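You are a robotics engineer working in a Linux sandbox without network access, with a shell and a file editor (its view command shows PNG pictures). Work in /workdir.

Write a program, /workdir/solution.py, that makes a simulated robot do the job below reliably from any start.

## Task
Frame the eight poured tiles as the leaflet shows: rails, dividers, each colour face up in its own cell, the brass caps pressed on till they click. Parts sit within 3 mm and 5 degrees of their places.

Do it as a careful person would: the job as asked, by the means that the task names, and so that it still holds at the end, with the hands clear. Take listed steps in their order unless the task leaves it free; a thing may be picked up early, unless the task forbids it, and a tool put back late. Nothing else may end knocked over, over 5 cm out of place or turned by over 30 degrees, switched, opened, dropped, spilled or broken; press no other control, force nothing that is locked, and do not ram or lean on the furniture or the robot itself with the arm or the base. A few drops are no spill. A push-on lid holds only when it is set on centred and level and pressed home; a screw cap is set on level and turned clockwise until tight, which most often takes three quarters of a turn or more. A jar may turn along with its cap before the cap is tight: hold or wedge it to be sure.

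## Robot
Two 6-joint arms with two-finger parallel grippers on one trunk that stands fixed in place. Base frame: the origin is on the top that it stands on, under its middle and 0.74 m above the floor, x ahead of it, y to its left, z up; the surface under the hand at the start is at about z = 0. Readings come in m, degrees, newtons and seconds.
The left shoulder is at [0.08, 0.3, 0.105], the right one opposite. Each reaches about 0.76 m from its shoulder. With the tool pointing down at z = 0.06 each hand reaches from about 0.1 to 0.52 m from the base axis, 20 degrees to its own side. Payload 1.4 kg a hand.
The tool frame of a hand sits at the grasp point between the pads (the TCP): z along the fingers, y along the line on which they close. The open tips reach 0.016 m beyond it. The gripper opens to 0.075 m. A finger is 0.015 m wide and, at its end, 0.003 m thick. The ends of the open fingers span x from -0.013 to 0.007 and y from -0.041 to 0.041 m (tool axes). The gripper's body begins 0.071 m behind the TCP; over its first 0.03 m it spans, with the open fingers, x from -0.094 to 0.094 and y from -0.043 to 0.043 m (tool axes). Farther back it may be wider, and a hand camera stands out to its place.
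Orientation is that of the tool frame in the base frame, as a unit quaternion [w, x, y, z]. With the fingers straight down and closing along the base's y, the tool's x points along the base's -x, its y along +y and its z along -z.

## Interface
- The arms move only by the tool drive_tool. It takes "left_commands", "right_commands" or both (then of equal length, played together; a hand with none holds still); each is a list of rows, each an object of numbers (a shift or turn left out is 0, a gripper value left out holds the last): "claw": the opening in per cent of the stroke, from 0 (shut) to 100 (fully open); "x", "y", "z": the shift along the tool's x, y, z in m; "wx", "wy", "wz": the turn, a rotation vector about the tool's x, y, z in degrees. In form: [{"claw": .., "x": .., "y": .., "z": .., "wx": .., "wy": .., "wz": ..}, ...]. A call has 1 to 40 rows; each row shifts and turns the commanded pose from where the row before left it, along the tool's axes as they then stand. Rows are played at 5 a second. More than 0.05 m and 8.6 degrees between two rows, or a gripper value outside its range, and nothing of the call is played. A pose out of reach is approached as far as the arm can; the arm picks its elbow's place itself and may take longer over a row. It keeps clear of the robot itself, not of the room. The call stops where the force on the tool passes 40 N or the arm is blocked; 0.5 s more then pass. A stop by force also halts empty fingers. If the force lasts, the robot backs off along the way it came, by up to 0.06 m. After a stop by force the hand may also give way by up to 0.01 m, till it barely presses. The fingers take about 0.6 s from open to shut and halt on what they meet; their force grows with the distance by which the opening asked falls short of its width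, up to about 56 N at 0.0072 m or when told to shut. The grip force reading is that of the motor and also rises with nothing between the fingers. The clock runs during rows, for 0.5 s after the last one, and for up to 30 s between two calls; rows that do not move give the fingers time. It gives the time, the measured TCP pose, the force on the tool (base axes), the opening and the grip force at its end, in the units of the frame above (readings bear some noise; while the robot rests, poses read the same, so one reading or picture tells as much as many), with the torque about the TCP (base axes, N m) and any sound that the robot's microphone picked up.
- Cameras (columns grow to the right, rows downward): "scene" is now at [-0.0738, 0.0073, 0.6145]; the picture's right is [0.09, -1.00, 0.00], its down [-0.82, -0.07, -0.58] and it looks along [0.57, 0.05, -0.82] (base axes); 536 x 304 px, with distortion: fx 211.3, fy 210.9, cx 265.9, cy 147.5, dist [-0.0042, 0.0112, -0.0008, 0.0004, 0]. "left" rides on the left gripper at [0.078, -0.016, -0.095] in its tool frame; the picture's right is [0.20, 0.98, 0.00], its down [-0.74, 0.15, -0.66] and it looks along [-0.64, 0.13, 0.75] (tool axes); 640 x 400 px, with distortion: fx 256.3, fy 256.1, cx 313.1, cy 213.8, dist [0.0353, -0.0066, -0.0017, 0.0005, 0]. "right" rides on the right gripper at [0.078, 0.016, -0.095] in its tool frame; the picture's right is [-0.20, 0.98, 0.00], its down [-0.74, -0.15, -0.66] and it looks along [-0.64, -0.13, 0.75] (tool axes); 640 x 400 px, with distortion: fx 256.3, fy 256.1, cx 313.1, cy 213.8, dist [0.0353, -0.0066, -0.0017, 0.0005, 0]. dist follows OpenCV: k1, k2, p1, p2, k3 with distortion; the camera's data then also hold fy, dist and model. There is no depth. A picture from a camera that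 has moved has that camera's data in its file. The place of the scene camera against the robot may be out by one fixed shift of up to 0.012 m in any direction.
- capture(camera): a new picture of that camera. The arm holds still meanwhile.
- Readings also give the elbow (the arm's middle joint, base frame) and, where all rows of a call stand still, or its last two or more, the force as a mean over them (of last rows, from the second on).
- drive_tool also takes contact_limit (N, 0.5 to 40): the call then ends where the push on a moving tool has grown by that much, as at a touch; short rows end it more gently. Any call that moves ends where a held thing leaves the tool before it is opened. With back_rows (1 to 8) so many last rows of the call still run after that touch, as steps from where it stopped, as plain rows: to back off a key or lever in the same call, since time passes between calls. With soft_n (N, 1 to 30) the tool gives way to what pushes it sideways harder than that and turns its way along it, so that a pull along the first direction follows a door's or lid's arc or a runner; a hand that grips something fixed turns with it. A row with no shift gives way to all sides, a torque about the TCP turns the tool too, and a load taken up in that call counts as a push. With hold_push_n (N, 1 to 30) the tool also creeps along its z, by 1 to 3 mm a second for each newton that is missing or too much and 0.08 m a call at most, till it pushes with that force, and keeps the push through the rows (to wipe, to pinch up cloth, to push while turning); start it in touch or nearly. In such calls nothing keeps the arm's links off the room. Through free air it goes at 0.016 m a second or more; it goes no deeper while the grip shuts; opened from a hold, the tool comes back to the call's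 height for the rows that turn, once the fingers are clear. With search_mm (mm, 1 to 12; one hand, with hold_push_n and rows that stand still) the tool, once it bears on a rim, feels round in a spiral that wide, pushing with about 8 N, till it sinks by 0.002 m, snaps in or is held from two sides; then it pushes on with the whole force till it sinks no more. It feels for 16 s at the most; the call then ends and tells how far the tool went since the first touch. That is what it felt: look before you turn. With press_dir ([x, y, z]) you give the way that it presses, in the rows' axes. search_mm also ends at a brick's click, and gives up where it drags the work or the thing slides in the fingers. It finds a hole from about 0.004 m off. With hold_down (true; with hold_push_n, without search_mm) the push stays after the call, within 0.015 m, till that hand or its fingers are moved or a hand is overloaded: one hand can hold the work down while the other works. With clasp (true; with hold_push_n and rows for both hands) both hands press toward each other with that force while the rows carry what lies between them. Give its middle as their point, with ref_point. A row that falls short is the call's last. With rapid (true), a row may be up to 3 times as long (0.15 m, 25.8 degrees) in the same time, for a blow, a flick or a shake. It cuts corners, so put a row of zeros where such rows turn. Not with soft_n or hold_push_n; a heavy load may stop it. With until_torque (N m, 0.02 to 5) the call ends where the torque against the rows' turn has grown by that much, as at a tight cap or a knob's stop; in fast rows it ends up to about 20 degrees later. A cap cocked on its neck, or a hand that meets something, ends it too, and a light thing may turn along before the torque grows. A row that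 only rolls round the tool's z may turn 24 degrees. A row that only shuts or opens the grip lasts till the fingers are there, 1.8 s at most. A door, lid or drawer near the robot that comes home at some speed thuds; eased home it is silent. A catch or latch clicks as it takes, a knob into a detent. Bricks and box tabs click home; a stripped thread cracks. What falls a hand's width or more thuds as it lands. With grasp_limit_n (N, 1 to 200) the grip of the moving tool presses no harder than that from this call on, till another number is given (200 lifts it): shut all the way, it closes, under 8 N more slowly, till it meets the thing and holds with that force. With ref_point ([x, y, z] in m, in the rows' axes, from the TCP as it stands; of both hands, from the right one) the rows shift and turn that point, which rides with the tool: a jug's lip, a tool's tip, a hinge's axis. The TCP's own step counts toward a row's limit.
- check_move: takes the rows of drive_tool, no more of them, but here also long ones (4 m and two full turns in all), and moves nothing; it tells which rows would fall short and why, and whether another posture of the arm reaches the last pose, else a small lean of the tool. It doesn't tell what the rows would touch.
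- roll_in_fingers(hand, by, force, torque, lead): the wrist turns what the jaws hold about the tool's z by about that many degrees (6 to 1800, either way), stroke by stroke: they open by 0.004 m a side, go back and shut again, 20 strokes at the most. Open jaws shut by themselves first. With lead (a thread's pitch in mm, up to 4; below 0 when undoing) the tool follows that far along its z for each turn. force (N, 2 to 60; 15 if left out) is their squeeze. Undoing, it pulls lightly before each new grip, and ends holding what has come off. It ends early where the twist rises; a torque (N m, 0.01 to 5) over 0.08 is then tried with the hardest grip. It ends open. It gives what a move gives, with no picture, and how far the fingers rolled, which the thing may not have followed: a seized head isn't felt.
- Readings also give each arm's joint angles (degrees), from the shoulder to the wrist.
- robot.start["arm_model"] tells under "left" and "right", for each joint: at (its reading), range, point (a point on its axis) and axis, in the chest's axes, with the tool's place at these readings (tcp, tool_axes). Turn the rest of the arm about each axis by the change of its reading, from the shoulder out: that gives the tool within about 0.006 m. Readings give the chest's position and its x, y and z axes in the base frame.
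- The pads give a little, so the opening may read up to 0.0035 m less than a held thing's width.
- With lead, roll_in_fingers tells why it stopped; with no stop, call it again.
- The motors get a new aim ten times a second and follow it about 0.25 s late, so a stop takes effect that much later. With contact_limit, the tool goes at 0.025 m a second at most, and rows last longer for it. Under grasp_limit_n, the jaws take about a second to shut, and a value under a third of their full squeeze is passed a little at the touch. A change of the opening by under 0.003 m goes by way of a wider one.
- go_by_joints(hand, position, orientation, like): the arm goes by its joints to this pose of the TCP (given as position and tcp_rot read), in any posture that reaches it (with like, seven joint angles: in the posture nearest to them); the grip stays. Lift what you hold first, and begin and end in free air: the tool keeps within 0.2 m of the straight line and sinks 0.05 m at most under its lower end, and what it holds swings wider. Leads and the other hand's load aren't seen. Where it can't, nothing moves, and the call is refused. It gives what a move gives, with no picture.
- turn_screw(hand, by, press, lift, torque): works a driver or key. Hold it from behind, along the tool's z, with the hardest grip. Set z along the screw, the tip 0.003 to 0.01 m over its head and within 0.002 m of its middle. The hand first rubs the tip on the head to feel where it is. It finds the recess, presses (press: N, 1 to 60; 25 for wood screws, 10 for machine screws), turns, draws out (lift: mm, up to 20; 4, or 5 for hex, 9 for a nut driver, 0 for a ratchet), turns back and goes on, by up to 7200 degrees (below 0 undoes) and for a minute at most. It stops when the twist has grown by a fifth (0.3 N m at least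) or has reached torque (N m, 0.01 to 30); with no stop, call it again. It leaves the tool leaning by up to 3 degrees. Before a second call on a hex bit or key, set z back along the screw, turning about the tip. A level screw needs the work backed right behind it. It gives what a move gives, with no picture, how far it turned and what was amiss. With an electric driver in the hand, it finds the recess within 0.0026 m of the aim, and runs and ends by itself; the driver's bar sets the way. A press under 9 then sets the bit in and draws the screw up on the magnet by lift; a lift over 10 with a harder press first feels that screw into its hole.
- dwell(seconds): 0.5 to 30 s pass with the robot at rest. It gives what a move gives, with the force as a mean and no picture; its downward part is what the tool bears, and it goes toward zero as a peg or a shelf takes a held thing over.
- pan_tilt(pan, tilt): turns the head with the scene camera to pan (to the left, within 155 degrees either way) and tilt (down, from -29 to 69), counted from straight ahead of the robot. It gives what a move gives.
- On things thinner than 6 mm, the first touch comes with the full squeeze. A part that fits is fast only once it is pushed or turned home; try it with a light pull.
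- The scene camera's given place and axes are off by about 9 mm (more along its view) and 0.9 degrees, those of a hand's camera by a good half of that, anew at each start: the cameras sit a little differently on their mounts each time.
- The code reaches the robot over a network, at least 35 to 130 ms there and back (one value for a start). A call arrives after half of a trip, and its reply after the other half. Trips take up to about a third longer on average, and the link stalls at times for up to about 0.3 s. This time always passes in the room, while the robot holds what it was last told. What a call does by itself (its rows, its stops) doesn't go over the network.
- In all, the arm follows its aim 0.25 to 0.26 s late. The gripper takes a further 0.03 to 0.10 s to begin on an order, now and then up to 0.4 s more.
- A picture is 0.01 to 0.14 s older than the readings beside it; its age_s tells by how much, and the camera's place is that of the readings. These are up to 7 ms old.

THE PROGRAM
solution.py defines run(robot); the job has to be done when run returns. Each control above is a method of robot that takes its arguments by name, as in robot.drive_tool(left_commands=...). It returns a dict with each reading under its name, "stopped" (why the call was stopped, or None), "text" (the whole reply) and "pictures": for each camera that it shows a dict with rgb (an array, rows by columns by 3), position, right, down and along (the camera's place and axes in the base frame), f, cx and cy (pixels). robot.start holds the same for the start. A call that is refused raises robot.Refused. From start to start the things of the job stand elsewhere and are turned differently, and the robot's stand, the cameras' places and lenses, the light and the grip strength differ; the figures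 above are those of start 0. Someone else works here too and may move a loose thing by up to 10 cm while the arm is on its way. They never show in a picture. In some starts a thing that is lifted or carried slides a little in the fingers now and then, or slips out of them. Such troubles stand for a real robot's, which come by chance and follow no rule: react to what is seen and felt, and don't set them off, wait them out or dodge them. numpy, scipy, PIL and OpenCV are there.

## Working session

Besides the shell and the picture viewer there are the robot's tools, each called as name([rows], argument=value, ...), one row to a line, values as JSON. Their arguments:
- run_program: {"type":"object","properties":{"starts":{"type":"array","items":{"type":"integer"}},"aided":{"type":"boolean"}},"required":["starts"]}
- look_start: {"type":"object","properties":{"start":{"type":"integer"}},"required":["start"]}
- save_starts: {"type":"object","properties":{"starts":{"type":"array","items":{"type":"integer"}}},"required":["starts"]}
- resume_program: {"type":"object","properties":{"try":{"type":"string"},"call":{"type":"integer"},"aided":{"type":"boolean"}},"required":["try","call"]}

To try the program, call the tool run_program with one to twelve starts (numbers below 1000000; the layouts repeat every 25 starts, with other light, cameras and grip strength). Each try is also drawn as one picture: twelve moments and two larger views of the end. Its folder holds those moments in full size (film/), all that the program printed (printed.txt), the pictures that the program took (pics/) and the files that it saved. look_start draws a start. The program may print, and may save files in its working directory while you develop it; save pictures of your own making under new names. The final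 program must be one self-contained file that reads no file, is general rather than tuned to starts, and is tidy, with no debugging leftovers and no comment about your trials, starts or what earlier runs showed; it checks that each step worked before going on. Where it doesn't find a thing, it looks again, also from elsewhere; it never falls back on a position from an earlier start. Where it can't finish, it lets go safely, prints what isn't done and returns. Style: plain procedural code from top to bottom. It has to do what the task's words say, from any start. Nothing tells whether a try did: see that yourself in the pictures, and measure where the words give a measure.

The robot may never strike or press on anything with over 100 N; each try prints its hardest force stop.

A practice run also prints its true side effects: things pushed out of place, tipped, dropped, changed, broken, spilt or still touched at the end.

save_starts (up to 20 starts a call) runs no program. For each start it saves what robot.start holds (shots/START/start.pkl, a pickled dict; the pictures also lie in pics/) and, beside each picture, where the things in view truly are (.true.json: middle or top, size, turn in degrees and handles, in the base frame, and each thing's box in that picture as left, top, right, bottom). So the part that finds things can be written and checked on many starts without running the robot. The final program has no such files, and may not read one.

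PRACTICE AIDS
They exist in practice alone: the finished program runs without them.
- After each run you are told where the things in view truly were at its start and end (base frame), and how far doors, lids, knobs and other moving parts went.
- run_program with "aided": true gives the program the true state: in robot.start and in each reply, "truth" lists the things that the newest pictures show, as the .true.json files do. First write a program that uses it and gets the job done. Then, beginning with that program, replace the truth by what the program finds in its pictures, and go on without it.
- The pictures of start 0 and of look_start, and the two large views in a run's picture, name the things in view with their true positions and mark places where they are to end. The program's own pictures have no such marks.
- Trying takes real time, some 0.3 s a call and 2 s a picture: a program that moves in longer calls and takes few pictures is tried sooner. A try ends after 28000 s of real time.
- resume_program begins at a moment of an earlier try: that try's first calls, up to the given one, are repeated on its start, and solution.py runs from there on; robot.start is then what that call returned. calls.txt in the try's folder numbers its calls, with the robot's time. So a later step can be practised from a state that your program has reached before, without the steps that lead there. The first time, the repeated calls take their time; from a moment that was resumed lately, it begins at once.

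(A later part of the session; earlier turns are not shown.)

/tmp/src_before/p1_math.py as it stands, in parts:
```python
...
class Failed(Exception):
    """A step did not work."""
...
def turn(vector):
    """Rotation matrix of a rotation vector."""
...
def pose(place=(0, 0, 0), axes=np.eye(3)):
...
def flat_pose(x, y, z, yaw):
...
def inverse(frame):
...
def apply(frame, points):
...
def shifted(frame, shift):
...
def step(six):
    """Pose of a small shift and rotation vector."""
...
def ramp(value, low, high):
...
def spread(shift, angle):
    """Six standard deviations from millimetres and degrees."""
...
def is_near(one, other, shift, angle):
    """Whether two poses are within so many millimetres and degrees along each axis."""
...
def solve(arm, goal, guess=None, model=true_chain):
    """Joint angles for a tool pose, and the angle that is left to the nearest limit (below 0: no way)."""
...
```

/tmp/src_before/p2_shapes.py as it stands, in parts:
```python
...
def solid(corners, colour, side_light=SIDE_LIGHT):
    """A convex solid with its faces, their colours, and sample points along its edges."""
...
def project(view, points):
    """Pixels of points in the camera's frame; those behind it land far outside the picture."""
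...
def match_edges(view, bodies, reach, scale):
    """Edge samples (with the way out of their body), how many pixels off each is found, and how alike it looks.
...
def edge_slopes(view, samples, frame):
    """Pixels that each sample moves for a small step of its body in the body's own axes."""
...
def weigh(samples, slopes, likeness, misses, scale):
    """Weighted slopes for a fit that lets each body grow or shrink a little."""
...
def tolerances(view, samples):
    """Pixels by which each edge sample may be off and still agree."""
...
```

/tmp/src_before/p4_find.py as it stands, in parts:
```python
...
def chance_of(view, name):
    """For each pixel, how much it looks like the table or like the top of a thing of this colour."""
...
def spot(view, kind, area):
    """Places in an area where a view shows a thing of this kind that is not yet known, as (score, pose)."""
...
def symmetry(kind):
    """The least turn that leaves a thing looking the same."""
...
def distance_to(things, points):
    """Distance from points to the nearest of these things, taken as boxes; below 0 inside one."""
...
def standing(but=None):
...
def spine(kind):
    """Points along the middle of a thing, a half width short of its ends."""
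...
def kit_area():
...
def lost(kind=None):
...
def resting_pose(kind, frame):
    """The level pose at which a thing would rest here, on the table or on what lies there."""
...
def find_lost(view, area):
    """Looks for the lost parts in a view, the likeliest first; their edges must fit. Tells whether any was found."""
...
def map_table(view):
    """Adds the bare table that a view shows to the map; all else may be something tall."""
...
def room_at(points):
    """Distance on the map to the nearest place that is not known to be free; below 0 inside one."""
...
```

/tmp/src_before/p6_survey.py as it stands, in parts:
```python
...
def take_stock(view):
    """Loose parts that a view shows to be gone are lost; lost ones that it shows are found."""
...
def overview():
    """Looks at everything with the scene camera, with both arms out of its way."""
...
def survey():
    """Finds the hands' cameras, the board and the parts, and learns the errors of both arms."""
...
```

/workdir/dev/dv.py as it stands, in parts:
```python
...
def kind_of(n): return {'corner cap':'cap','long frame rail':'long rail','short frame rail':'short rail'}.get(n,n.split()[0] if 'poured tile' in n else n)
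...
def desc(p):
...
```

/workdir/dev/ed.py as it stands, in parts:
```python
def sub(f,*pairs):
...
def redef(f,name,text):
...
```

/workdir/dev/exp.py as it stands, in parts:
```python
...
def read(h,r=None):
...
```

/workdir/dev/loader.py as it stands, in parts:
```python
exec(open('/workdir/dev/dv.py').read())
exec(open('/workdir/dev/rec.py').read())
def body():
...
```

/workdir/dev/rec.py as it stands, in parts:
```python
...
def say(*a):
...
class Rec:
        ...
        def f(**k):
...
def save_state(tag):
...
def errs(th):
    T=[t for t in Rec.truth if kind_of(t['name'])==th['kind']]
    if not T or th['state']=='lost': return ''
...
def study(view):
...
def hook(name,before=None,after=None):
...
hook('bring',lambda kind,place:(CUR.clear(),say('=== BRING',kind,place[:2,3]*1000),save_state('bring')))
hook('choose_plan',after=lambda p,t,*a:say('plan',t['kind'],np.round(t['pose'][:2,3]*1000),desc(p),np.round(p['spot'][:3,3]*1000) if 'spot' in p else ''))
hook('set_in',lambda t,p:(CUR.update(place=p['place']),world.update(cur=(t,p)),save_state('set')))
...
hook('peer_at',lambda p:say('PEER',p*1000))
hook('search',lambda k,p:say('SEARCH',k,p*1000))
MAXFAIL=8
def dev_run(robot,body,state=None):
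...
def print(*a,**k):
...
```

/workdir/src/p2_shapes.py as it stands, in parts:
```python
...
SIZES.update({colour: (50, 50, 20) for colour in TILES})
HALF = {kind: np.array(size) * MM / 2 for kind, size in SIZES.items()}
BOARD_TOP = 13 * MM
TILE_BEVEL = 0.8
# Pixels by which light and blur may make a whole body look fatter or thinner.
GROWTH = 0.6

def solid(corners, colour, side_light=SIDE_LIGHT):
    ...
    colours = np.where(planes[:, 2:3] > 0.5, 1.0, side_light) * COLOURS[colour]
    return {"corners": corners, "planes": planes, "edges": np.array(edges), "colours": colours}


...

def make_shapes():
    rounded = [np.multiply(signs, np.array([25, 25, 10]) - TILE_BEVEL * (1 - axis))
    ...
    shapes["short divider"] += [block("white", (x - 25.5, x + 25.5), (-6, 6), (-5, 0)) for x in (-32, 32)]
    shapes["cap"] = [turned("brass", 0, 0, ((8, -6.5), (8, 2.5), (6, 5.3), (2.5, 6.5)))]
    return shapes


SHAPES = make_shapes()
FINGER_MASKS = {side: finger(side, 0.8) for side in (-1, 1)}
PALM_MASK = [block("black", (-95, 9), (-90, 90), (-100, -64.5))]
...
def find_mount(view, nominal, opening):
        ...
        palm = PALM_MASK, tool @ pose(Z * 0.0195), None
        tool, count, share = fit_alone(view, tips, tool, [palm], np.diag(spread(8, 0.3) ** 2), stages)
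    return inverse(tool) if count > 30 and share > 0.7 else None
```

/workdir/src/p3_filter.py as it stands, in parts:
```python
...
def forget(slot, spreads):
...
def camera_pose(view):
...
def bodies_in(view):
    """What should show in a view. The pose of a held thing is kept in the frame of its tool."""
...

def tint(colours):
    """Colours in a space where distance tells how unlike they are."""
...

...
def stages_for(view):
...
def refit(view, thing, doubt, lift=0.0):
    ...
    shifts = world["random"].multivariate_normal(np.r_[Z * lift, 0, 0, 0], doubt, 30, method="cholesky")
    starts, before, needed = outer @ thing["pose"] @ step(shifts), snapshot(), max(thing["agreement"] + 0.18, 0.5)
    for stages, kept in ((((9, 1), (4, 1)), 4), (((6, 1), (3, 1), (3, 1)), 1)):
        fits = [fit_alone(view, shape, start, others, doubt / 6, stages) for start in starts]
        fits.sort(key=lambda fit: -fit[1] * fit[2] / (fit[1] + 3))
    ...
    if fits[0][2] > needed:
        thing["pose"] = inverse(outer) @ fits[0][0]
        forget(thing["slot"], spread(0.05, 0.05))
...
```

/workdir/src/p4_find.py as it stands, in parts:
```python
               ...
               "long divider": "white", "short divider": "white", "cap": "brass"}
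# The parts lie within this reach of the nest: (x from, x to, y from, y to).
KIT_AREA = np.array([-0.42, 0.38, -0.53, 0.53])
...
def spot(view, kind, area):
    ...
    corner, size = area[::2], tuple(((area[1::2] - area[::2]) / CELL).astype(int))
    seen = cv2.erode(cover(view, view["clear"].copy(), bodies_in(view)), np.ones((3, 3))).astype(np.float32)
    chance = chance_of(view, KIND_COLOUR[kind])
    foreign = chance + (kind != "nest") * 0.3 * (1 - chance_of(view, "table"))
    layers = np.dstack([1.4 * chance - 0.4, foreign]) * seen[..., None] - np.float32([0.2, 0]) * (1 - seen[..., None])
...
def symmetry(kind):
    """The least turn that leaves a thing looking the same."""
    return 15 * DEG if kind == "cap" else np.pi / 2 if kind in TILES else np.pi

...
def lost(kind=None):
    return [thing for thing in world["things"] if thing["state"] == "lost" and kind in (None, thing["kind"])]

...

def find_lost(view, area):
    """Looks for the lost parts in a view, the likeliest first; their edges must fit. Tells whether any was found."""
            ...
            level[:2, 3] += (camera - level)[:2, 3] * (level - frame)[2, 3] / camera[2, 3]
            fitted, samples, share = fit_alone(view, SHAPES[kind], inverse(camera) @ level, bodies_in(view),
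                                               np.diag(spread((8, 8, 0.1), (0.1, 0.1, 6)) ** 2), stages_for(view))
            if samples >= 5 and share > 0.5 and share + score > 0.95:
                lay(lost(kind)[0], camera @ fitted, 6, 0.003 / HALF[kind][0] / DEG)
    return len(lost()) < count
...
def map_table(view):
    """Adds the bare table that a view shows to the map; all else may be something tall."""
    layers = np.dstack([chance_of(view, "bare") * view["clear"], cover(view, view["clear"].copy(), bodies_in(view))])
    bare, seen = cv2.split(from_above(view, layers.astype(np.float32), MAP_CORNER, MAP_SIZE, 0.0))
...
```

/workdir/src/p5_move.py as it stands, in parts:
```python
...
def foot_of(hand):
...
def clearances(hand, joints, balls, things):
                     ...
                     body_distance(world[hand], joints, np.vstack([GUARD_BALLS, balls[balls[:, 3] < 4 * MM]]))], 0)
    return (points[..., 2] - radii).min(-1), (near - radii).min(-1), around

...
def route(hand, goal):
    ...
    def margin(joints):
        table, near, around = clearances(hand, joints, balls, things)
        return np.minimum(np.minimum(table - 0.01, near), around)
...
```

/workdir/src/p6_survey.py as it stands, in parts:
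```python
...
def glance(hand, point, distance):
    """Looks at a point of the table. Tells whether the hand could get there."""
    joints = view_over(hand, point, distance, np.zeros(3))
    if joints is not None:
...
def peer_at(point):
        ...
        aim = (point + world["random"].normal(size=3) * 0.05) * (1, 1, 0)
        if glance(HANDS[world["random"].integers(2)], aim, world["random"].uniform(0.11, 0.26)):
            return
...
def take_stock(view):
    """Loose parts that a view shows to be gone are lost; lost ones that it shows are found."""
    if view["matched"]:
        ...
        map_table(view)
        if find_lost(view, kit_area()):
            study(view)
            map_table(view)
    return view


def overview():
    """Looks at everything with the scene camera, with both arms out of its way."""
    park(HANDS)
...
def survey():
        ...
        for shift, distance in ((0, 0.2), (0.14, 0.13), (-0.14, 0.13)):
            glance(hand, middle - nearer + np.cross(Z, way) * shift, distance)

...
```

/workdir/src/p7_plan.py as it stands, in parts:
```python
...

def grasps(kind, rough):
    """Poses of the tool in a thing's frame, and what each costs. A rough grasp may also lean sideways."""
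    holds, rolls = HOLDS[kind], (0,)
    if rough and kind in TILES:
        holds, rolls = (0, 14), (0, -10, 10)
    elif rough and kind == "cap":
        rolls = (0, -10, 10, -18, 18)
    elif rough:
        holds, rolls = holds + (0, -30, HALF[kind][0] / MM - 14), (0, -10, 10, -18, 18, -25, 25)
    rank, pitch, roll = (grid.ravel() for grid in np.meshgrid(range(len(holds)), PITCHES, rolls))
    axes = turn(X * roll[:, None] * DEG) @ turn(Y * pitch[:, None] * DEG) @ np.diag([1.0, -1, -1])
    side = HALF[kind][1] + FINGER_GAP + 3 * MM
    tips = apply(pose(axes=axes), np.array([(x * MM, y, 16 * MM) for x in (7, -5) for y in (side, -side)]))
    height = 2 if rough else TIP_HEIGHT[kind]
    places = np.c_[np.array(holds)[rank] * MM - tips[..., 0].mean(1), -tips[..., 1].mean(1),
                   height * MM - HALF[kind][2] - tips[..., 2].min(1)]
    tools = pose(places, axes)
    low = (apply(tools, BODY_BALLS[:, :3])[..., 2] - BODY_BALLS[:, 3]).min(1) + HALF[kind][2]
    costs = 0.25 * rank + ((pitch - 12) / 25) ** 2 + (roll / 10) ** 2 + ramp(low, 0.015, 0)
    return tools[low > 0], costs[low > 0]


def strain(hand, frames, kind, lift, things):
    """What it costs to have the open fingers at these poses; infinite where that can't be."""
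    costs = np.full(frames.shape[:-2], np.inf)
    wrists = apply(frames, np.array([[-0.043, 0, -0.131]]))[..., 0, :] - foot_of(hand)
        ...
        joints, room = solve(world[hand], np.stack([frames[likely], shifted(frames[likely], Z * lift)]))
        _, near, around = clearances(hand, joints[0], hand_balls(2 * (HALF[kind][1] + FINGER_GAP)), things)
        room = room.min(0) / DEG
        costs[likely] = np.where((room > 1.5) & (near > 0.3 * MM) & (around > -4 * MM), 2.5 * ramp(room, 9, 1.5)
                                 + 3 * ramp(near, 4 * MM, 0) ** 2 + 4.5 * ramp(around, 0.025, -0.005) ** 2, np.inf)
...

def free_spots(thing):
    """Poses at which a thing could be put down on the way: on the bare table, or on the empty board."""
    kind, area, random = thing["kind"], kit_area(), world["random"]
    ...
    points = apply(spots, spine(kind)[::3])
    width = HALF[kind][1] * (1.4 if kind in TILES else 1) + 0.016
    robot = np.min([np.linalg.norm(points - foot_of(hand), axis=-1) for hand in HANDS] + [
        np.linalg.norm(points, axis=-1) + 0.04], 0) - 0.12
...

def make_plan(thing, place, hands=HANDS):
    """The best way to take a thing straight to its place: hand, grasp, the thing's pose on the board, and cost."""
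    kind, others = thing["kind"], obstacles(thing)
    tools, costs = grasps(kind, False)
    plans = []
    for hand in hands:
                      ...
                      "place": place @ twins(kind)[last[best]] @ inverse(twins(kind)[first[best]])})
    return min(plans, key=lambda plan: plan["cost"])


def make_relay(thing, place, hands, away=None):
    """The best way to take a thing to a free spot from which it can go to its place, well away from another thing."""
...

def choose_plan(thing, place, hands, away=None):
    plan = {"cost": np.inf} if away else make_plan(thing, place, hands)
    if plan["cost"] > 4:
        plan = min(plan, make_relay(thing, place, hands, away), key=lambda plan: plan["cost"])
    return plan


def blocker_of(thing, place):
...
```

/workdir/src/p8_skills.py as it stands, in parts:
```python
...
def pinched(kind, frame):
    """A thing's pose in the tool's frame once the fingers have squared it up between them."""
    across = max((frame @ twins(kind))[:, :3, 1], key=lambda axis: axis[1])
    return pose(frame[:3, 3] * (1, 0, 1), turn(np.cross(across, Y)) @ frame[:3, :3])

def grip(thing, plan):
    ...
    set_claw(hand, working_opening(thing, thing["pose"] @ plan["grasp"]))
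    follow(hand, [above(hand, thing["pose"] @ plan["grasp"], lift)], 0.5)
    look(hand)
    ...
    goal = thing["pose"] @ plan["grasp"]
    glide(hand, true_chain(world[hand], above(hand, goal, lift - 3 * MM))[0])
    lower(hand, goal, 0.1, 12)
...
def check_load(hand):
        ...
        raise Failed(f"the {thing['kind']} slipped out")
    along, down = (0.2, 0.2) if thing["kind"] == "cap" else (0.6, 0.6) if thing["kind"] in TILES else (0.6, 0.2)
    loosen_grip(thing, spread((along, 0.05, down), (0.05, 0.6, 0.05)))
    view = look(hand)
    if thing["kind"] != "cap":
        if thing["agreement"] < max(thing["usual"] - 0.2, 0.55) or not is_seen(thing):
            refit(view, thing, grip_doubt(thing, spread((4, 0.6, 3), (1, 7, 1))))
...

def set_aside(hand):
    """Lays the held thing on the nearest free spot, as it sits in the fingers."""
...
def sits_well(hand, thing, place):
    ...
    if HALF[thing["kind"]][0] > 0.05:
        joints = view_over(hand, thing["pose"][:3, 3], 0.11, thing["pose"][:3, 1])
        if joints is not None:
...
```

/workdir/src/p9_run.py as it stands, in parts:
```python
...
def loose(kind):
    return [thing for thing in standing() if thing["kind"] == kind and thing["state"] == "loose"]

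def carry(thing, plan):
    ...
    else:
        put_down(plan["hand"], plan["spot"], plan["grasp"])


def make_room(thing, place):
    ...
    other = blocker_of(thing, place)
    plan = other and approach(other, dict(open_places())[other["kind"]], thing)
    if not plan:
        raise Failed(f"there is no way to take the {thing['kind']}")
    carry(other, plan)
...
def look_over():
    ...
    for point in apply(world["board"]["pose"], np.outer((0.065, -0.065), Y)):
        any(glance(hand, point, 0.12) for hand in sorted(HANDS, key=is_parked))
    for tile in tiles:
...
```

```bash
cd /workdir; export OPENBLAS_NUM_THREADS=1; cp -r src dev/src_022; cat > t.py <<'E'
exec(open('/workdir/dev/ed.py').read())
sub('p2','''HALF = {kind: np.array(size) * MM / 2 for kind, size in SIZES.items()}
''','''HALF = {kind: np.array(size) * MM / 2 for kind, size in SIZES.items()}
PARTS = list(SIZES)[2:]
# A part that has tumbled counts as a kind of its own, with a level frame: its name with one of these endings.
STANCES = ("", " on its side", " upside down")
''',
'''"edges": np.array(edges), "colours": colours}''','''"edges": np.array(edges), "colour": colour, "colours": colours}''',
'''def make_shapes():''','''def upright(kind):
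    return kind.removesuffix(STANCES[1]).removesuffix(STANCES[2])


def is_bar(kind):
    return upright(kind).endswith(("rail", "divider"))


def tipped(kind, angle):
    """The turn by which a part goes from one stance toward the next."""
    return turn((X if is_bar(kind) else Y) * angle * DEG)


def make_shapes():''',
'''((8, -6.5), (8, 2.5), (6, 5.3), (2.5, 6.5)))]
''','''((8, -6.5), (8, 2.5), (6, 5.3), (2.5, 6.5)))]
    for kind, quarters in itertools.product(PARTS, (1, 2)):
        name, axes = kind + STANCES[quarters], tipped(kind, 90 * quarters)
        shapes[name] = [solid(part["corners"] @ axes.T / MM, part["colour"]) for part in shapes[kind]]
        HALF[name] = np.abs(axes @ HALF[kind])
''')
redef('p2','fit_alone','''
def fit_alone(scenes, solids, frame, doubt, stages):
    """Fits one body with the cameras fixed. Gives its pose, its edge samples and the share of them that agree.

    A scene is a view, the pose in its camera of the space that the body is in, and the other bodies in the view.
    """
    firmness, offset = np.linalg.inv(doubt), np.zeros(6)
    for reach, scale in stages:
        matches = []
        for view, outer, others in scenes:
            own = outer @ frame @ step(offset)
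            bodies = [(solids, own, True)] + [(shape, place, use and False) for shape, place, use in others]
            samples, misses, likeness = match_edges(view, bodies, reach, scale)
            matches.append((samples, misses, likeness, edge_slopes(view, samples, own), tolerances(view, samples)))
        samples, misses, likeness, slopes, sizes = map(np.concatenate, zip(*matches))
        change = np.zeros(6)
        for width in np.geomspace(reach, 0.5 * scale + 0.1 * reach, 8):
            weighted = weigh(samples, slopes, likeness, (misses - slopes @ change) / (width * sizes), scale)
            change = np.linalg.solve(weighted @ slopes + firmness, weighted @ misses - firmness @ offset)
        offset = offset + change
    agree = (likeness > 0.45) & (np.abs(misses - slopes @ change) < sizes)
    return frame @ step(offset), len(agree), agree.sum() / max(len(agree), 1)
''')
sub('p2','''fit_alone(view, tips, tool, [palm], np.diag''','''fit_alone([(view, np.eye(4), [palm])], tips, tool, np.diag''')
sub('p3','''    starts, before, needed = outer @ thing["pose"] @ step(shifts)''','''    starts, before, needed = thing["pose"] @ step(shifts)''',
'''fit_alone(view, shape, start, others, doubt / 6, stages)''','''fit_alone([(view, outer, others)], shape, start, doubt / 6, stages)''',
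'''thing["pose"] = inverse(outer) @ fits[0][0]''','''thing["pose"] = fits[0][0]''',
'''def tint(colours):''','''def scene_of(view):
    return view, inverse(camera_pose(view)), bodies_in(view)


def tint(colours):''')
sub('p4','''fit_alone(view, SHAPES[kind], inverse(camera) @ level, bodies_in(view),
''','''fit_alone([scene_of(view)], SHAPES[kind], level,
''','''camera @ fitted, 6''','''fitted, 6''',
'''    return 15 * DEG if kind == "cap" else np.pi / 2 if kind in TILES else np.pi''',
'''    if kind.endswith(STANCES[1]):
        return 2 * np.pi
    return np.pi if is_bar(kind) else np.pi / 2 if upright(kind) in TILES else 15 * DEG''',
'''kind in (None, thing["kind"])]''','''kind in (None, upright(thing["kind"]))]''')
redef('p6','view_over','''
def view_over(hand, point, distance, ways):
    """Joint angles from which the hand's camera sees a point from about this far, aslant along one of these ways."""
    way = outward(hand, point)
    yaws, pitches, leans = (grid.ravel() * DEG for grid in np.meshgrid(range(-90, 91, 15), range(-10, 51, 10), (0, -25, 25)))
    axes = turn(np.cross(way, Z) * pitches[:, None] + way * leans[:, None])
    axes = axes @ turn(Z * (np.arctan2(way[1], way[0]) + yaws[:, None])) @ DOWN
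    joints, room = solve(world[hand], pose(point - axes @ (0.03, 0, distance), axes))
    least = np.min(clearances(hand, joints, hand_balls(STROKE), obstacles()), 0)
    slant = (axes @ (-0.048, 0, distance + 0.095) @ np.transpose(ways)).max(1) / (distance + 0.1)
    scores = 5 * np.minimum(slant, 0.6) - 0.3 * np.abs(yaws) - np.abs(pitches - 0.1) - 2 * np.abs(leans)
    scores = np.where((room > 2 * DEG) & (least > 0.025), scores, -np.inf)
    return joints[scores.argmax()] if np.isfinite(scores.max()) else None
''')
sub('p6','''view_over(hand, point, distance, np.zeros(3))''','''view_over(hand, point, distance, [np.zeros(3)])''')
sub('p8','''0.11, thing["pose"][:3, 1])''','''0.11, np.outer((1, -1), thing["pose"][:3, 1]))''')

redef('p7','grasps','''
def grasps(kind, rough):
    """Poses of the tool in a thing's frame, and what each costs. A rough grasp is only to move or turn the thing."""
    part, high = upright(kind), 2 * HALF[kind][2] / MM
    holds, pitches, rolls, heights = HOLDS[part], PITCHES, (0,), (TIP_HEIGHT[part],)
    if rough and is_bar(kind):
        holds, rolls, heights = holds + (0, -30, HALF[kind][0] / MM - 14), (0, -10, 10, -18, 18, -25, 25), (2,)
    elif rough:
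        holds, rolls, heights = ((0,), (0, -10, 10, -18, 18), (2,)) if part == "cap" else ((0, 14), (0, -10, 10), (2, 13))
    if kind != part and rough == "turn":
        rolls, heights = (0,), (min(high - 5, 5.5),) if is_bar(kind) else (high / 2 - 4,)
        pitches = range(-25, 26, 5) if is_bar(kind) else range(-48, 49, 6)
    rank, pitch, roll, height = (grid.ravel() for grid in np.meshgrid(range(len(holds)), pitches, rolls, heights))
    axes = turn(X * roll[:, None] * DEG) @ turn(Y * pitch[:, None] * DEG) @ np.diag([1.0, -1, -1])
    side = HALF[kind][1] + FINGER_GAP + 3 * MM
    tips = apply(pose(axes=axes), np.array([(x * MM, y, 16 * MM) for x in (7, -5) for y in (side, -side)]))
    places = np.c_[np.array(holds)[rank] * MM - tips[..., 0].mean(1), -tips[..., 1].mean(1),
                   height * MM - HALF[kind][2] - tips[..., 2].min(1)]
    tools = pose(places, axes)
    low = (apply(tools, BODY_BALLS[:, :3])[..., 2] - BODY_BALLS[:, 3]).min(1) + HALF[kind][2]
    costs = 0.25 * rank + ((pitch - 12) / 25) ** 2 + (roll / 10) ** 2 + ramp(low, 0.015, 0)
    if kind.endswith(STANCES[1]):
        return np.concatenate([tools, pose(axes=turn(Z * np.pi)) @ tools]), np.tile(costs, 2)
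    return tools[low > 0], costs[low > 0]
''')
E
python3 t.py; cat > t.py <<'E'
exec(open('dev/dv.py').read())
n,w=pickle.load(open('runs/022_start107/state_0126_bring.pkl','rb'));world.update(w)
# lowest ball for leaning hands
for op in (.012,.022):
  B=hand_balls(op)
  for lean in (45,55,60,65,70):
    s=[]
    for p in (-25,-15,0,15,25):
        R=turn(X*lean*DEG)@turn(Y*p*DEG)@np.diag([1.,-1,-1]);z=(B[:,:3]@R.T)[:,2]-B[:,3];tip=min(z[[0,1,13,14]])
        k=np.r_[2:13,15:31];s.append(f"{(z[k].min()-tip)*1000:5.1f}/{k[z[k].argmin()]%13 if k[z[k].argmin()]<26 else k[z[k].argmin()]}")
    print(op,lean,*s)
print(np.degrees(world['left']['range']))
E
python3 t.py
```

```text
0.012 45  -7.6/12   3.2/12   6.1/2   6.0/2   5.6/2
0.012 55 -15.8/12  -7.0/12   4.3/12   4.4/2   4.1/2
0.012 60 -20.0/12 -12.3/12  -2.4/12   3.6/2   3.3/2
0.012 65 -24.1/12 -17.6/12  -9.3/12  -2.1/12   0.5/11
0.012 70 -28.3/12 -23.0/12 -16.3/12 -10.4/12  -7.8/12
0.022 45  -7.6/12   3.2/12   6.1/2   6.0/2   5.6/2
0.022 55 -15.8/12  -7.0/12   4.3/12   4.4/2   4.1/2
0.022 60 -20.0/12 -12.3/12  -2.4/12   3.6/2   3.3/2
0.022 65 -24.1/12 -17.6/12  -9.3/12  -2.1/12   0.5/11
0.022 70 -28.3/12 -23.0/12 -16.3/12 -10.4/12  -7.8/12
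[[-148.  173.]
 [ -88.  118.]
 [   2.  175.]
 [ -88.   88.]
 [   2.  178.]
 [-118.  118.]]
```

```bash
cd /workdir; export OPENBLAS_NUM_THREADS=1; grep -ho '"tilt": [0-9]*' shots/*/pics/*scene.true.json | sort | uniq -c | sort -rn | head -5; cat > t.py <<'E'
exec(open('/workdir/dev/ed.py').read())
redef('p7','grasps','''
def grasps(kind, holds, pitches, rolls, heights):
    """Poses of the tool in a thing's frame, and what each costs."""
    rank, pitch, roll, height = (grid.ravel() for grid in np.meshgrid(range(len(holds)), pitches, rolls, heights))
    axes = turn(X * roll[:, None] * DEG) @ turn(Y * pitch[:, None] * DEG) @ np.diag([1.0, -1, -1])
    side = HALF[kind][1] + FINGER_GAP + 3 * MM
    tips = apply(pose(axes=axes), np.array([(x * MM, y, 16 * MM) for x in (7, -5) for y in (side, -side)]))
    places = np.c_[np.array(holds)[rank] * MM - tips[..., 0].mean(1), -tips[..., 1].mean(1),
                   height * MM - HALF[kind][2] - tips[..., 2].min(1)]
    tools = pose(places, axes)
    low = (apply(tools, BODY_BALLS[:, :3])[..., 2] - BODY_BALLS[:, 3]).min(1) + HALF[kind][2]
    costs = 0.25 * rank + ((pitch - 12) / 25) ** 2 + (roll / 10) ** 2 + ramp(low, 0.015, 0)
    tools, costs = tools[low > 0], costs[low > 0]
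    if kind != upright(kind):
        return np.concatenate([tools, pose(axes=turn(Z * np.pi)) @ tools]), np.tile(costs, 2)
    return tools, costs


def setting_grasps(kind):
    return grasps(kind, HOLDS[kind], PITCHES, [0], [TIP_HEIGHT[kind]])


def moving_grasps(kind):
    """Grasps that are only good for moving a thing; they may also lean sideways."""
    if is_bar(kind):
        holds = HOLDS[upright(kind)] + (0, -30, HALF[kind][0] / MM - 14)
        return grasps(kind, holds, PITCHES, (0, -10, 10, -18, 18, -25, 25), [2])
    if upright(kind) == "cap":
        return grasps(kind, [0], PITCHES, (0, -10, 10, -18, 18), [2])
    return grasps(kind, (0, 0.56 * HALF[kind][0] / MM), PITCHES, (0, -10, 10), (2, 13))


def tipping_grasps(kind):
    """Grasps with which a tumbled thing can be stood on its edge past its balance; with that pose, and the costs."""
    half, along = HALF[kind], 1 if is_bar(kind) else 0
    if is_bar(kind):
        tools, costs = grasps(kind, HOLDS[upright(kind)], range(0, 41, 8), [0], [5])
    else:
        tools, costs = grasps(kind, [0], range(-48, 49, 6), [0], [half[2] / MM - 4])
    balance = np.arctan2(half[along], half[2]) / DEG
    angles = np.linspace(balance + 4, 90, 10)
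    axes = tipped(kind, -angles[:, None])
    edges = pose(Z * (np.abs(axes[:, 2]) @ half + 2 * MM)[:, None], axes)
    balls = hand_balls(2 * (half[1] + FINGER_GAP))
    clear = (apply(edges[:, None] @ tools, balls[:, :3])[..., 2] - balls[:, 3]).min(-1) > 0.5 * MM
    steepest = np.where(clear, np.arange(len(angles))[:, None], -1).max(0)
    costs = 0.3 * costs + 3 * ramp(angles[steepest] - balance, 20, 4) + (90 - angles[steepest]) / 45
    return tools[steepest >= 0], edges[steepest[steepest >= 0]], costs[steepest >= 0]
''')
sub('p7','''        _, near, around = clearances(''','''        table, near, around = clearances(''',
'''        room = room.min(0) / DEG
''','''        room, near = room.min(0) / DEG, np.where(table > 0, near, -1)
''',
'''def free_spots(thing):
    """Poses at which a thing could be put down on the way: on the bare table, or on the empty board."""''','''def free_spots(thing):
    """Poses at which a thing could be put down on the way: on the bare table, or on the empty board."""''',
'''    width = HALF[kind][1] * (1.4 if kind in TILES else 1) + 0.016
''','''    width = HALF[kind][1] * (1.4 if upright(kind) in TILES else 1) + 0.016 + 0.015 * (kind != upright(kind))
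''',
'''    tools, costs = grasps(kind, False)
    plans = []''','''    tools, costs = setting_grasps(kind)
    plans = []''')
redef('p7','make_relay','''
def best_move(thing, hand, tools, costs, ends, spots, onward):
    """The best way to take a thing to one of these spots. For each grasp, ends holds the thing's last pose on a spot."""
    kind, others = thing["kind"], obstacles(thing)
    picks, first = ways_to_hold(hand, kind, thing["pose"], tools, 0.008, others)
    few = np.argsort(costs + picks)[:6]
    turns = twins(kind) if kind == upright(kind) else twins("long rail")
    lasts = spots[:, None, None] @ turns[:, None] @ ends[few]
    totals = (costs + picks)[few] + strain(hand, lasts @ tools[few], kind, 0.012, others) + (
        onward + 2 * np.linalg.norm(spots[:, :3, 3] - thing["pose"][:3, 3], axis=1))[:, None, None]
    best = np.unravel_index(totals.argmin(), totals.shape)
    twin = twins(kind)[first[few[best[2]]]]
    return {"hand": hand, "cost": totals.min(), "grasp": twin @ tools[few[best[2]]], "spot": lasts[best] @ inverse(twin)}


def make_tipping(thing, hands):
    """The best way to tip a tumbled thing toward upright on a free spot."""
    tools, edges, costs = tipping_grasps(thing["kind"])
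    spots = free_spots(thing) @ pose(-Z * HALF[thing["kind"]][2])
    return min((best_move(thing, hand, tools, costs, edges, spots, 0) for hand in hands), key=cost_of)


def make_relay(thing, place, hands, away=None):
    """The best way to take a thing to a free spot from which it can go on, well away from another thing."""
    kind, others, spots = thing["kind"], obstacles(thing), free_spots(thing)
    if away:
        spots = spots[distance_to([away], apply(spots, spine(kind))).min(1) > 0.18]
        spots = spots[distance_to([world["nest"]], spots[:, :3, 3] * (1, 1, 0)) > 0]
    if not len(spots):
        return {"cost": np.inf}
    onward = np.full(len(spots), np.inf)
    for hand in HANDS:
        if kind == upright(kind):
            tools, costs = setting_grasps(kind)
            costs = costs + ways_to_hold(hand, kind, world["board"]["pose"] @ place, tools, (ENTRY[kind] + 4) * MM, others)[0]
        else:
            tools, _, costs = tipping_grasps(kind)
        few = np.argsort(costs)[:4]
        onward = np.minimum(onward, (costs[few] + ways_to_hold(hand, kind, spots, tools[few], 0.012, others)[0]).min(1))
    best, (tools, costs) = np.argsort(onward)[:60], moving_grasps(kind)
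    ends = pose(np.zeros((len(tools), 3)))
    return min((best_move(thing, hand, tools, costs + 2, ends, spots[best], onward[best]) for hand in hands), key=cost_of)
''')
redef('p7','choose_plan','''
def choose_plan(thing, place, hands, away=None):
    if away:
        return make_relay(thing, place, hands, away)
    plan = make_plan(thing, place, hands) if thing["kind"] in PARTS else make_tipping(thing, hands)
    return plan if plan["cost"] < 4 else min(plan, make_relay(thing, place, hands), key=cost_of)
''')
sub('p7','''def make_plan(''','''def cost_of(plan):
    return plan["cost"]


def make_plan(''','''    return min(plans, key=lambda plan: plan["cost"])''','''    return min(plans, key=cost_of)''')
sub('p5','''    return (points[..., 2] - radii).min(-1), (near''','''    return np.minimum((points[..., 2] - radii).min(-1), forearm[..., 2].min(-1) - 0.035), (near''')
E
python3 t.py; cat > t.py <<'E'
exec(open('dev/dv.py').read())
n,w=pickle.load(open('runs/022_start107/state_0028_bring.pkl','rb'));world.update(w)
pl={k:p for S in STEPS for k,p in S}
for k in ('long rail','short rail','long divider','short divider','cap','red'):
  for st in STANCES[1:]:
    t=[t for t in world['things'] if t['kind']==k][0];old=dict(t)
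    t['kind']=k+st;t['pose']=flat_pose(.37,.07,.013+HALF[k+st][2],1.4)
    t0=time.time();p=choose_plan(t,pl[k],HANDS)
    T,E,C=tipping_grasps(k+st)
    print(k+st,len(T),desc(p),np.round(p['spot'][:3,3]*1000),'angle',round(np.degrees(np.arccos(p['spot'][2,2]))),'toolz',(p['spot']@p['grasp'])[:3,2],np.degrees(solve(world[p['hand']],p['spot']@p['grasp'])[0]).round(),round(time.time()-t0,1))
    t.update(old)
E
python3 t.py
```

```text
    640 "tilt": 0
long rail on its side 60 lR c1.7 p24 [386. 543.  13.] angle 58 toolz [ 0.44  0.76 -0.48] [-26.   7. 157. -43. 118. -57.] 0.9Traceback (most recent call last):
  File "/workdir/t.py", line 8, in <module>
    t0=time.time();p=choose_plan(t,pl[k],HANDS)
                     ~~~~~~~~~~~^^^^^^^^^^^^^^^
  File "/workdir/src/p7_plan.py", line 187, in choose_plan
    plan = make_plan(thing, place, hands) if thing["kind"] in PARTS else make_tipping(thing, hands)
                                                                         ~~~~~~~~~~~~^^^^^^^^^^^^^^
  File "/workdir/src/p7_plan.py", line 159, in make_tipping
    return min((best_move(thing, hand, tools, costs, edges, spots, 0) for hand in hands), key=cost_of)
  File "/workdir/src/p7_plan.py", line 159, in <genexpr>
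    return min((best_move(thing, hand, tools, costs, edges, spots, 0) for hand in hands), key=cost_of)
                ~~~~~~~~~^^^^^^^^^^^^^^^^^^^^^^^^^^^^^^^^^^^^^^^^^^^^
  File "/workdir/src/p7_plan.py", line 150, in best_move
    best = np.unravel_index(totals.argmin(), totals.shape)
                            ~~~~~~~~~~~~~^^
ValueError: attempt to get argmin of an empty sequence
```

```bash
cd /workdir; export OPENBLAS_NUM_THREADS=1; sed -i 's/np.abs(axes\[:, 2\]) @ half + 2 \* MM/np.abs(axes[:, 2]) @ half + 4.5 * MM/' src/p7_plan.py; python3 t.py
```

```text
long rail on its side 60 lR c1.5 p16 [386. 543.  15.] angle 64 toolz [ 0.31  0.85 -0.41] [-21.  15. 154. -46. 132. -57.] 0.6
long rail upside down 20 rR c4.4 p24 [366.  68.  30.] angle 65 toolz [ 0.82  0.42 -0.38] [ 62.  18. 143. -42. 121. -60.] 4.0
short rail on its side 48 lR c1.0 p8 [366.  68.  28.] angle 58 toolz [ 0.67 -0.53 -0.52] [ 43.  -1. 160. -39.  92. -81.] 1.4
short rail upside down 16 lR c4.4 p24 [366.  68.  30.] angle 65 toolz [ 0.92  0.08 -0.38] [ 64.  15. 139. -17. 148. -33.] 5.9
long divider on its side 60 rR c1.2 p16 [366.  68.  25.] angle 64 toolz [ 0.86  0.29 -0.42] [ 66.  24. 130. -27. 131. -53.] 0.8
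long divider upside down 60 rR c2.2 p24 [341.  67.  25.] angle 66 toolz [ 0.83  0.42 -0.37] [ 68.  21. 141. -40. 127. -57.] 0.9
short divider on its side 60 lR c1.2 p16 [366.  68.  25.] angle 64 toolz [ 0.87 -0.26 -0.42] [ 61.  13. 150. -42. 128. -58.] 1.7
short divider upside down 60 rR c2.2 p24 [341.  67.  25.] angle 66 toolz [ 0.93 -0.05 -0.37] [ 73.  44.  88.  22. 153. -17.] 1.3
cap on its side 18 lR c0.6 p30 [366.  68.  26.] angle 69 toolz [ 0.54  0.33 -0.78] [ 60.  24. 110.  44. 127. -88.] 2.2
cap upside down 14 lR c0.8 p42 [366.  68.  26.] angle 82 toolz [ 0.55  0.33 -0.76] [ 61.  24. 110.  44. 128. -87.] 2.3
red on its side 27 lR c0.6 p30 [365. 117.  33.] angle 76 toolz [-0.35 -0.63 -0.7 ] [ 5. 39. 92. 71. 49. 59.] 2.1
red upside down 11 lR c0.5 p42 [366.  68.  43.] angle 90 toolz [ 0.64  0.38 -0.67] [ 63.  26. 110.  46. 136. -84.] 2.1
```

```bash
cd /workdir; export OPENBLAS_NUM_THREADS=1; cat > t.py <<'E'
exec(open('/workdir/dev/ed.py').read())
sub('p4','''# The parts lie within''','''LOOKALIKES = [{"dark", "brown", "grey", "peg"}, {"white", "cream"}, {"brass", "gold", "peg"}]
# The parts lie within''')
redef('p4','cover','''
def cover(view, bodies, colours=tuple(COLOURS)):
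    """The clear pixels of a view less the solids of these colours. The board's face stays, as things may lie there."""
    mask = view["clear"].copy()
    for solids, frame, _ in bodies:
        for part in solids:
            points = apply(frame, part["edges"][:, :3])
            small = np.ptp(part["corners"], axis=0)[:2].min() < 0.15
            if part["colour"] in colours and small and (points[:, 2] > 0.012).any():
                pixels = np.round(project(view, points[points[:, 2] > 0.012])).astype(np.int32)
                cv2.fillConvexPoly(mask, cv2.convexHull(pixels), 0)
    return mask
''')
sub('p4','''    seen = cv2.erode(cover(view, view["clear"].copy(), bodies_in(view)), np.ones((3, 3))).astype(np.float32)
    chance = chance_of(view, KIND_COLOUR[kind])
''','''    colour = KIND_COLOUR[kind]
    alike = {colour, "black"}.union(*(group for group in LOOKALIKES if colour in group))
    seen = cv2.erode(cover(view, bodies_in(view), alike), np.ones((3, 3))).astype(np.float32)
    chance = chance_of(view, colour)
''','''cover(view, view["clear"].copy(), bodies_in(view))])''','''cover(view, bodies_in(view))])''')
redef('p4','find_lost','''
def find_parts(view):
    """Finds the parts that lie flat on the table in a view, the likeliest first; their edges must fit."""
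    found = [(score, frame, kind) for kind in PARTS for score, frame in spot(view, kind, kit_area())]
    for score, frame, kind in sorted(found, key=lambda entry: -entry[0]):
        points = apply(frame, spine(kind))
        free = distance_to(standing(), points).min() > 0.5 * HALF[kind][1]
        if lost(kind) and free and np.median(room_at(points)) > -0.025 - 2 * HALF[kind][1]:
            fitted, samples, share = fit_alone([scene_of(view)], SHAPES[kind], frame,
                                               np.diag(spread((8, 8, 0.1), (0.1, 0.1, 6)) ** 2), stages_for(view))
            if samples >= 5 and share > 0.5 and share + score > 0.95:
                lay(lost(kind)[0], fitted, 6, 0.003 / HALF[kind][0] / DEG)
''')
redef('p6','glance','''
def glance(hands, point, distance, way=np.zeros(3)):
    """The view of a point from the first of these hands that can get there; or None."""
    for hand in hands:
        joints = view_over(hand, point, distance, [way])
        if joints is not None:
            travel(hand, joints)
            return take_stock(look(hand))
    return None


def handiest(point):
    """The hands by their distance from a point; one that is out already counts as nearer."""
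    return sorted(HANDS, key=lambda hand: np.linalg.norm(point - foot_of(hand)) + 0.15 * is_parked(hand))
''')
sub('p6','''glance(HANDS[world["random"].integers(2)], aim''','''glance([HANDS[world["random"].integers(2)]], aim''',
'''    """Loose parts that a view shows to be gone are lost; lost ones that it shows are found."""''','''    """Loose parts that a view shows to be gone are lost, and the bare table in it is mapped."""''',
'''        if find_lost(view, kit_area()):
            study(view)
            map_table(view)
''','',
'''    overview()
    middle''','''    view = overview()
    find_parts(view)
    study(view)
    map_table(view)
    middle''','''glance(hand, middle - nearer''','''glance([hand], middle - nearer''')
redef('p6','search','''
def examine(thing, frame):
    """Looks from three sides at what may be a lost part. Notes how it lies, if the edges of some stance fit."""
    part, random, scenes = upright(thing["kind"]), world["random"], []
    middle, end = frame[:3, 3], frame[:3, 0] * max(HALF[part][0] - 0.04, 0)
    hands = handiest(middle)
    for point, way in ((middle + end, frame[:3, 1]), (middle - end, -frame[:3, 1]), (middle, outward(hands[0], middle))):
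        view = glance(hands, point, 0.11, way) or glance(hands, point, 0.2, way)
        scenes += [scene_of(view)] if view else []
    fits, angle = [], 0.006 / HALF[part][0] / DEG
    for kind in [part + stance for stance in STANCES] * bool(scenes):
        doubt = np.diag(spread((8, 5, 5), (10, angle, angle)) ** 2)
        yaws = random.uniform(0, 2 * np.pi, 16) if part == "cap" else np.arange(16) * symmetry(part)
        starts = [resting_pose(kind, frame @ flat_pose(0, 0, 0, yaw)) @ step(random.multivariate_normal(np.zeros(6), doubt / 2))
                  for yaw in yaws]
        for stages, kept in ((((14, 2), (7, 1)), 3), (((6, 1), (3, 1), (3, 1)), 1)):
            found = sorted((fit_alone(scenes, SHAPES[kind], start, doubt, stages) for start in starts), key=lambda fit: -fit[2])
            starts = [fit[0] for fit in found[:kept]]
        fits.append((found[0][2], kind, found[0][0]))
    share, kind, fitted = max(fits, key=lambda fit: fit[0], default=(0, part, frame))
    if share > 0.5:
        thing.update(kind=kind, state="loose", pose=fitted)
        forget(thing["slot"], spread(1, (1.5, angle / 5, angle / 5)))
    return share > 0.5


def search(thing):
    """Looks for a lost part: around its last place, then from the head, then all over the table."""
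    part, near, area, tried = upright(thing["kind"]), thing["pose"][:3, 3] * (1, 1, 0), kit_area(), []
    grid = [np.array([x, y, 0]) for y in np.linspace(area[2] + 0.1, area[3] - 0.1, 5) for x in (0.58, 0.38, 0.18)]
    for point in [near, None] + sorted(grid, key=lambda point: np.linalg.norm(point - near)):
        view = overview() if point is None else glance(handiest(point), point, 0.17) or glance(HANDS, point, 0.24)
        found = [(score - np.linalg.norm(frame[:3, 3] - near), frame) for score, frame in spot(view, part, area)
                 if score > 0.25 and np.median(room_at(apply(frame, spine(part)))) > -0.01
                 and not any(is_near(frame, other, 15, 180) for other in tried)] if view else []
        for _, frame in sorted(found, key=lambda entry: -entry[0])[:2]:
            tried.append(frame)
            if examine(thing, frame):
                return
''')
sub('p8','''    across = max((frame @ twins(kind))[:, :3, 1], key=lambda axis: axis[1])
''','''    across = max((frame @ twins(kind))[:, :3, 1], key=lambda axis: abs(axis[1]))
    across = across * np.sign(across[1])
''',
'''    follow(hand, [above(hand, thing["pose"] @ plan["grasp"], lift)], 0.5)''','''    follow(hand, [above(hand, thing["pose"] @ pose(Z * lift) @ plan["grasp"], 0)], 0.5)''',
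'''above(hand, goal, lift - 3 * MM))[0])''','''above(hand, thing["pose"] @ pose(Z * (lift - 3 * MM)) @ plan["grasp"], 0))[0])''',
'''    along, down = (0.2, 0.2) if thing["kind"] == "cap" else (0.6, 0.6) if thing["kind"] in TILES else (0.6, 0.2)''',
'''    is_cap = upright(thing["kind"]) == "cap"
    along, down = (0.2, 0.2) if is_cap else (0.6, 0.2) if is_bar(thing["kind"]) else (0.6, 0.6)''',
'''    view = look(hand)
    if thing["kind"] != "cap":
        if thing["agreement"] < max''','''    view = look(hand)
    if not is_cap:
        if thing["agreement"] < max''',
'''def set_aside(hand):''','''def tip_over(hand, edge_pose, grasp):
    """Stands the held thing on its edge, past its balance, and draws the fingers out. How it ends has to be seen."""
    thing = held_by(hand)
    travel(hand, above(hand, edge_pose @ grasp, 0.025))
    look(hand)
    lower(hand, shifted(edge_pose @ grasp, -6 * MM * Z), 0.08, 6)
    thing.update(pose=pose_of(thing), state="lost")
    set_claw(hand, 2 * HALF[thing["kind"]][1] + 3 * MM)
    glide(hand, tool_pose(hand) @ pose(-0.02 * Z), 0.1)
    rise(hand, 0.04)


def set_aside(hand):''')
sub('p9','''if thing["kind"] == kind and thing["state"] == "loose"]''','''if upright(thing["kind"]) == kind and thing["state"] == "loose"]''',
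'''    else:
        put_down(plan["hand"], plan["spot"], plan["grasp"])''','''    elif plan["spot"][2, 2] > 0.99:
        put_down(plan["hand"], plan["spot"], plan["grasp"])
    else:
        tip_over(plan["hand"], plan["spot"], plan["grasp"])''',
'''dict(open_places())[other["kind"]], thing)
    if not plan:
''','''dict(open_places())[upright(other["kind"])], thing)
    if not plan:
        thing["state"] = "lost"
''',
'''        any(glance(hand, point, 0.12) for hand in sorted(HANDS, key=is_parked))''','''        glance(sorted(HANDS, key=is_parked), point, 0.12)''')
redef('p9','bring','''
def urgency(thing, place):
    """Of the parts of a kind, one that lies on the nest comes first, then the one that is easiest to set."""
    cost = min(make_plan(thing, place)["cost"], 20) if thing["kind"] in PARTS else 0
    return 30 * (distance_to([world["nest"]], apply(thing["pose"], spine(thing["kind"])) * (1, 1, 0)).min() < 0) - cost


def bring(kind, place):
    """Fills one place with a part of this kind."""
    if kind == "short divider" and off_line(place) > MM:
        adjust(world["long divider"])
    for _ in range(8):
        for thing in lost():
            search(thing)
        if not loose(kind):
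            raise Failed(f"a {kind} can't be found")
        thing = max(loose(kind), key=lambda thing: urgency(thing, place))
        plan = approach(thing, place)
        if plan:
            carry(thing, plan)
        else:
            make_room(thing, place)
        if thing["state"] == "set":
            return
    raise Failed(f"the {kind} did not get near its place")
''')
sub('/workdir/dev/rec.py','''hook('search',lambda k,p:say('SEARCH',k,p*1000))''','''hook('search',lambda t:say('SEARCH',t['kind'],t['pose'][:3,3]*1000))
def _exam(r,t,f):
    T=[x for x in Rec.truth if kind_of(x['name'])==upright(t['kind'])];T=sorted(T,key=lambda x:np.linalg.norm(f[:3,3]-x['centre']))[:1]
    say('EXAMINED',r,t['kind'],np.round(t['pose'][:3,3]*1000),'tilt',round(np.degrees(np.arccos(min(1,t['pose'][2,2])))),'from',np.round(f[:2,3]*1000),[(x['centre'],x['yaw'],x['tilt']) for x in T])
hook('examine',lambda t,f:(world.update(cur=(t,f)),save_state('exam')),_exam)
hook('tip_over',lambda *a:say('TIP'))''',"kind_of(t['name'])==th['kind']","kind_of(t['name'])==upright(th['kind'])")
E
python3 t.py; cat > solution.py <<'E'
exec(open('/workdir/dev/dv.py').read())
exec(open('/workdir/dev/rec.py').read())
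MAXFAIL=30
PL={k:p for S in STEPS for k,p in S}
def tumble(t,rng):
    """take it, hold it aslant in the air over the table or the board, and let it fall"""
    plan=approach(t,PL[t['kind']]);h=plan['hand'];grip(t,plan);rise(h,.035);check_load(h)
    k=t['kind'];g=inverse(t['pose']);S=free_spots(t);S=(S[:,None]@twins(k)[::6 if k=='cap' else 1]).reshape(-1,4,4)
    for ang in ((75,65,55) if is_bar(k) else (85,70,55,40)):
        sg=rng.choice([-1,1],len(S))
        ax=(t['pose'][:3,:3].T@(X if is_bar(k) else Y))
        F=shifted(S@pose(axes=turn(ax*sg[:,None]*ang*DEG)),Z*rng.uniform(.04,.07))
        c=strain(h,F@g,k,.01,obstacles(t))+rng.random(len(S))*2+4*np.linalg.norm(F[:,:2,3]-(.37,world['nest']['pose'][1,3]),axis=1)
        if np.isfinite(c.min()): break
    travel(h,above(h,F[c.argmin()]@g,0));say('DROP',k,ang)
    t.update(pose=pose_of(t),state='lost');set_claw(h,STROKE);glide(h,tool_pose(h)@pose(-.02*Z),1)
def body():
    survey();rng=np.random.default_rng(int(abs(world['things'][2]['pose'][0,3])*1e6))
    kinds=['cap','long rail','short divider',rng.choice(TILES[3:]),'cap','cream','long divider','short rail','gold']
    k0=rng.integers(9);used=[]
    for k in (kinds*2)[k0:k0+6]:
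        k=str(k)
        try:
            recover()
            t=min([t for t in loose(k) if not any(t is u for u in used)],key=lambda t:make_plan(t,PL[k])['cost']);used.append(t);say('=== PART',k)
            tumble(t,rng)
            for i in range(4):
                search(t)
                if t['state']=='lost' or t['kind'] in PARTS: break
                plan=approach(t,PL[k])
                if not plan: break
                carry(t,plan)
            if t['state']=='loose' and t['kind'] in PARTS and distance_to([world['nest']],t['pose'][:3,3]*(1,1,0))<.01:
                plan=approach(t,PL[k],world['nest'])
                if plan: carry(t,plan)
        except (Failed,world['robot'].Refused) as e: print('F',e)
    recover();park(HANDS)
def run(robot):
    dev_run(robot,body)
E
python3 -c "
exec(open('/workdir/dev/dv.py').read())"
```

```text
(no output)
```

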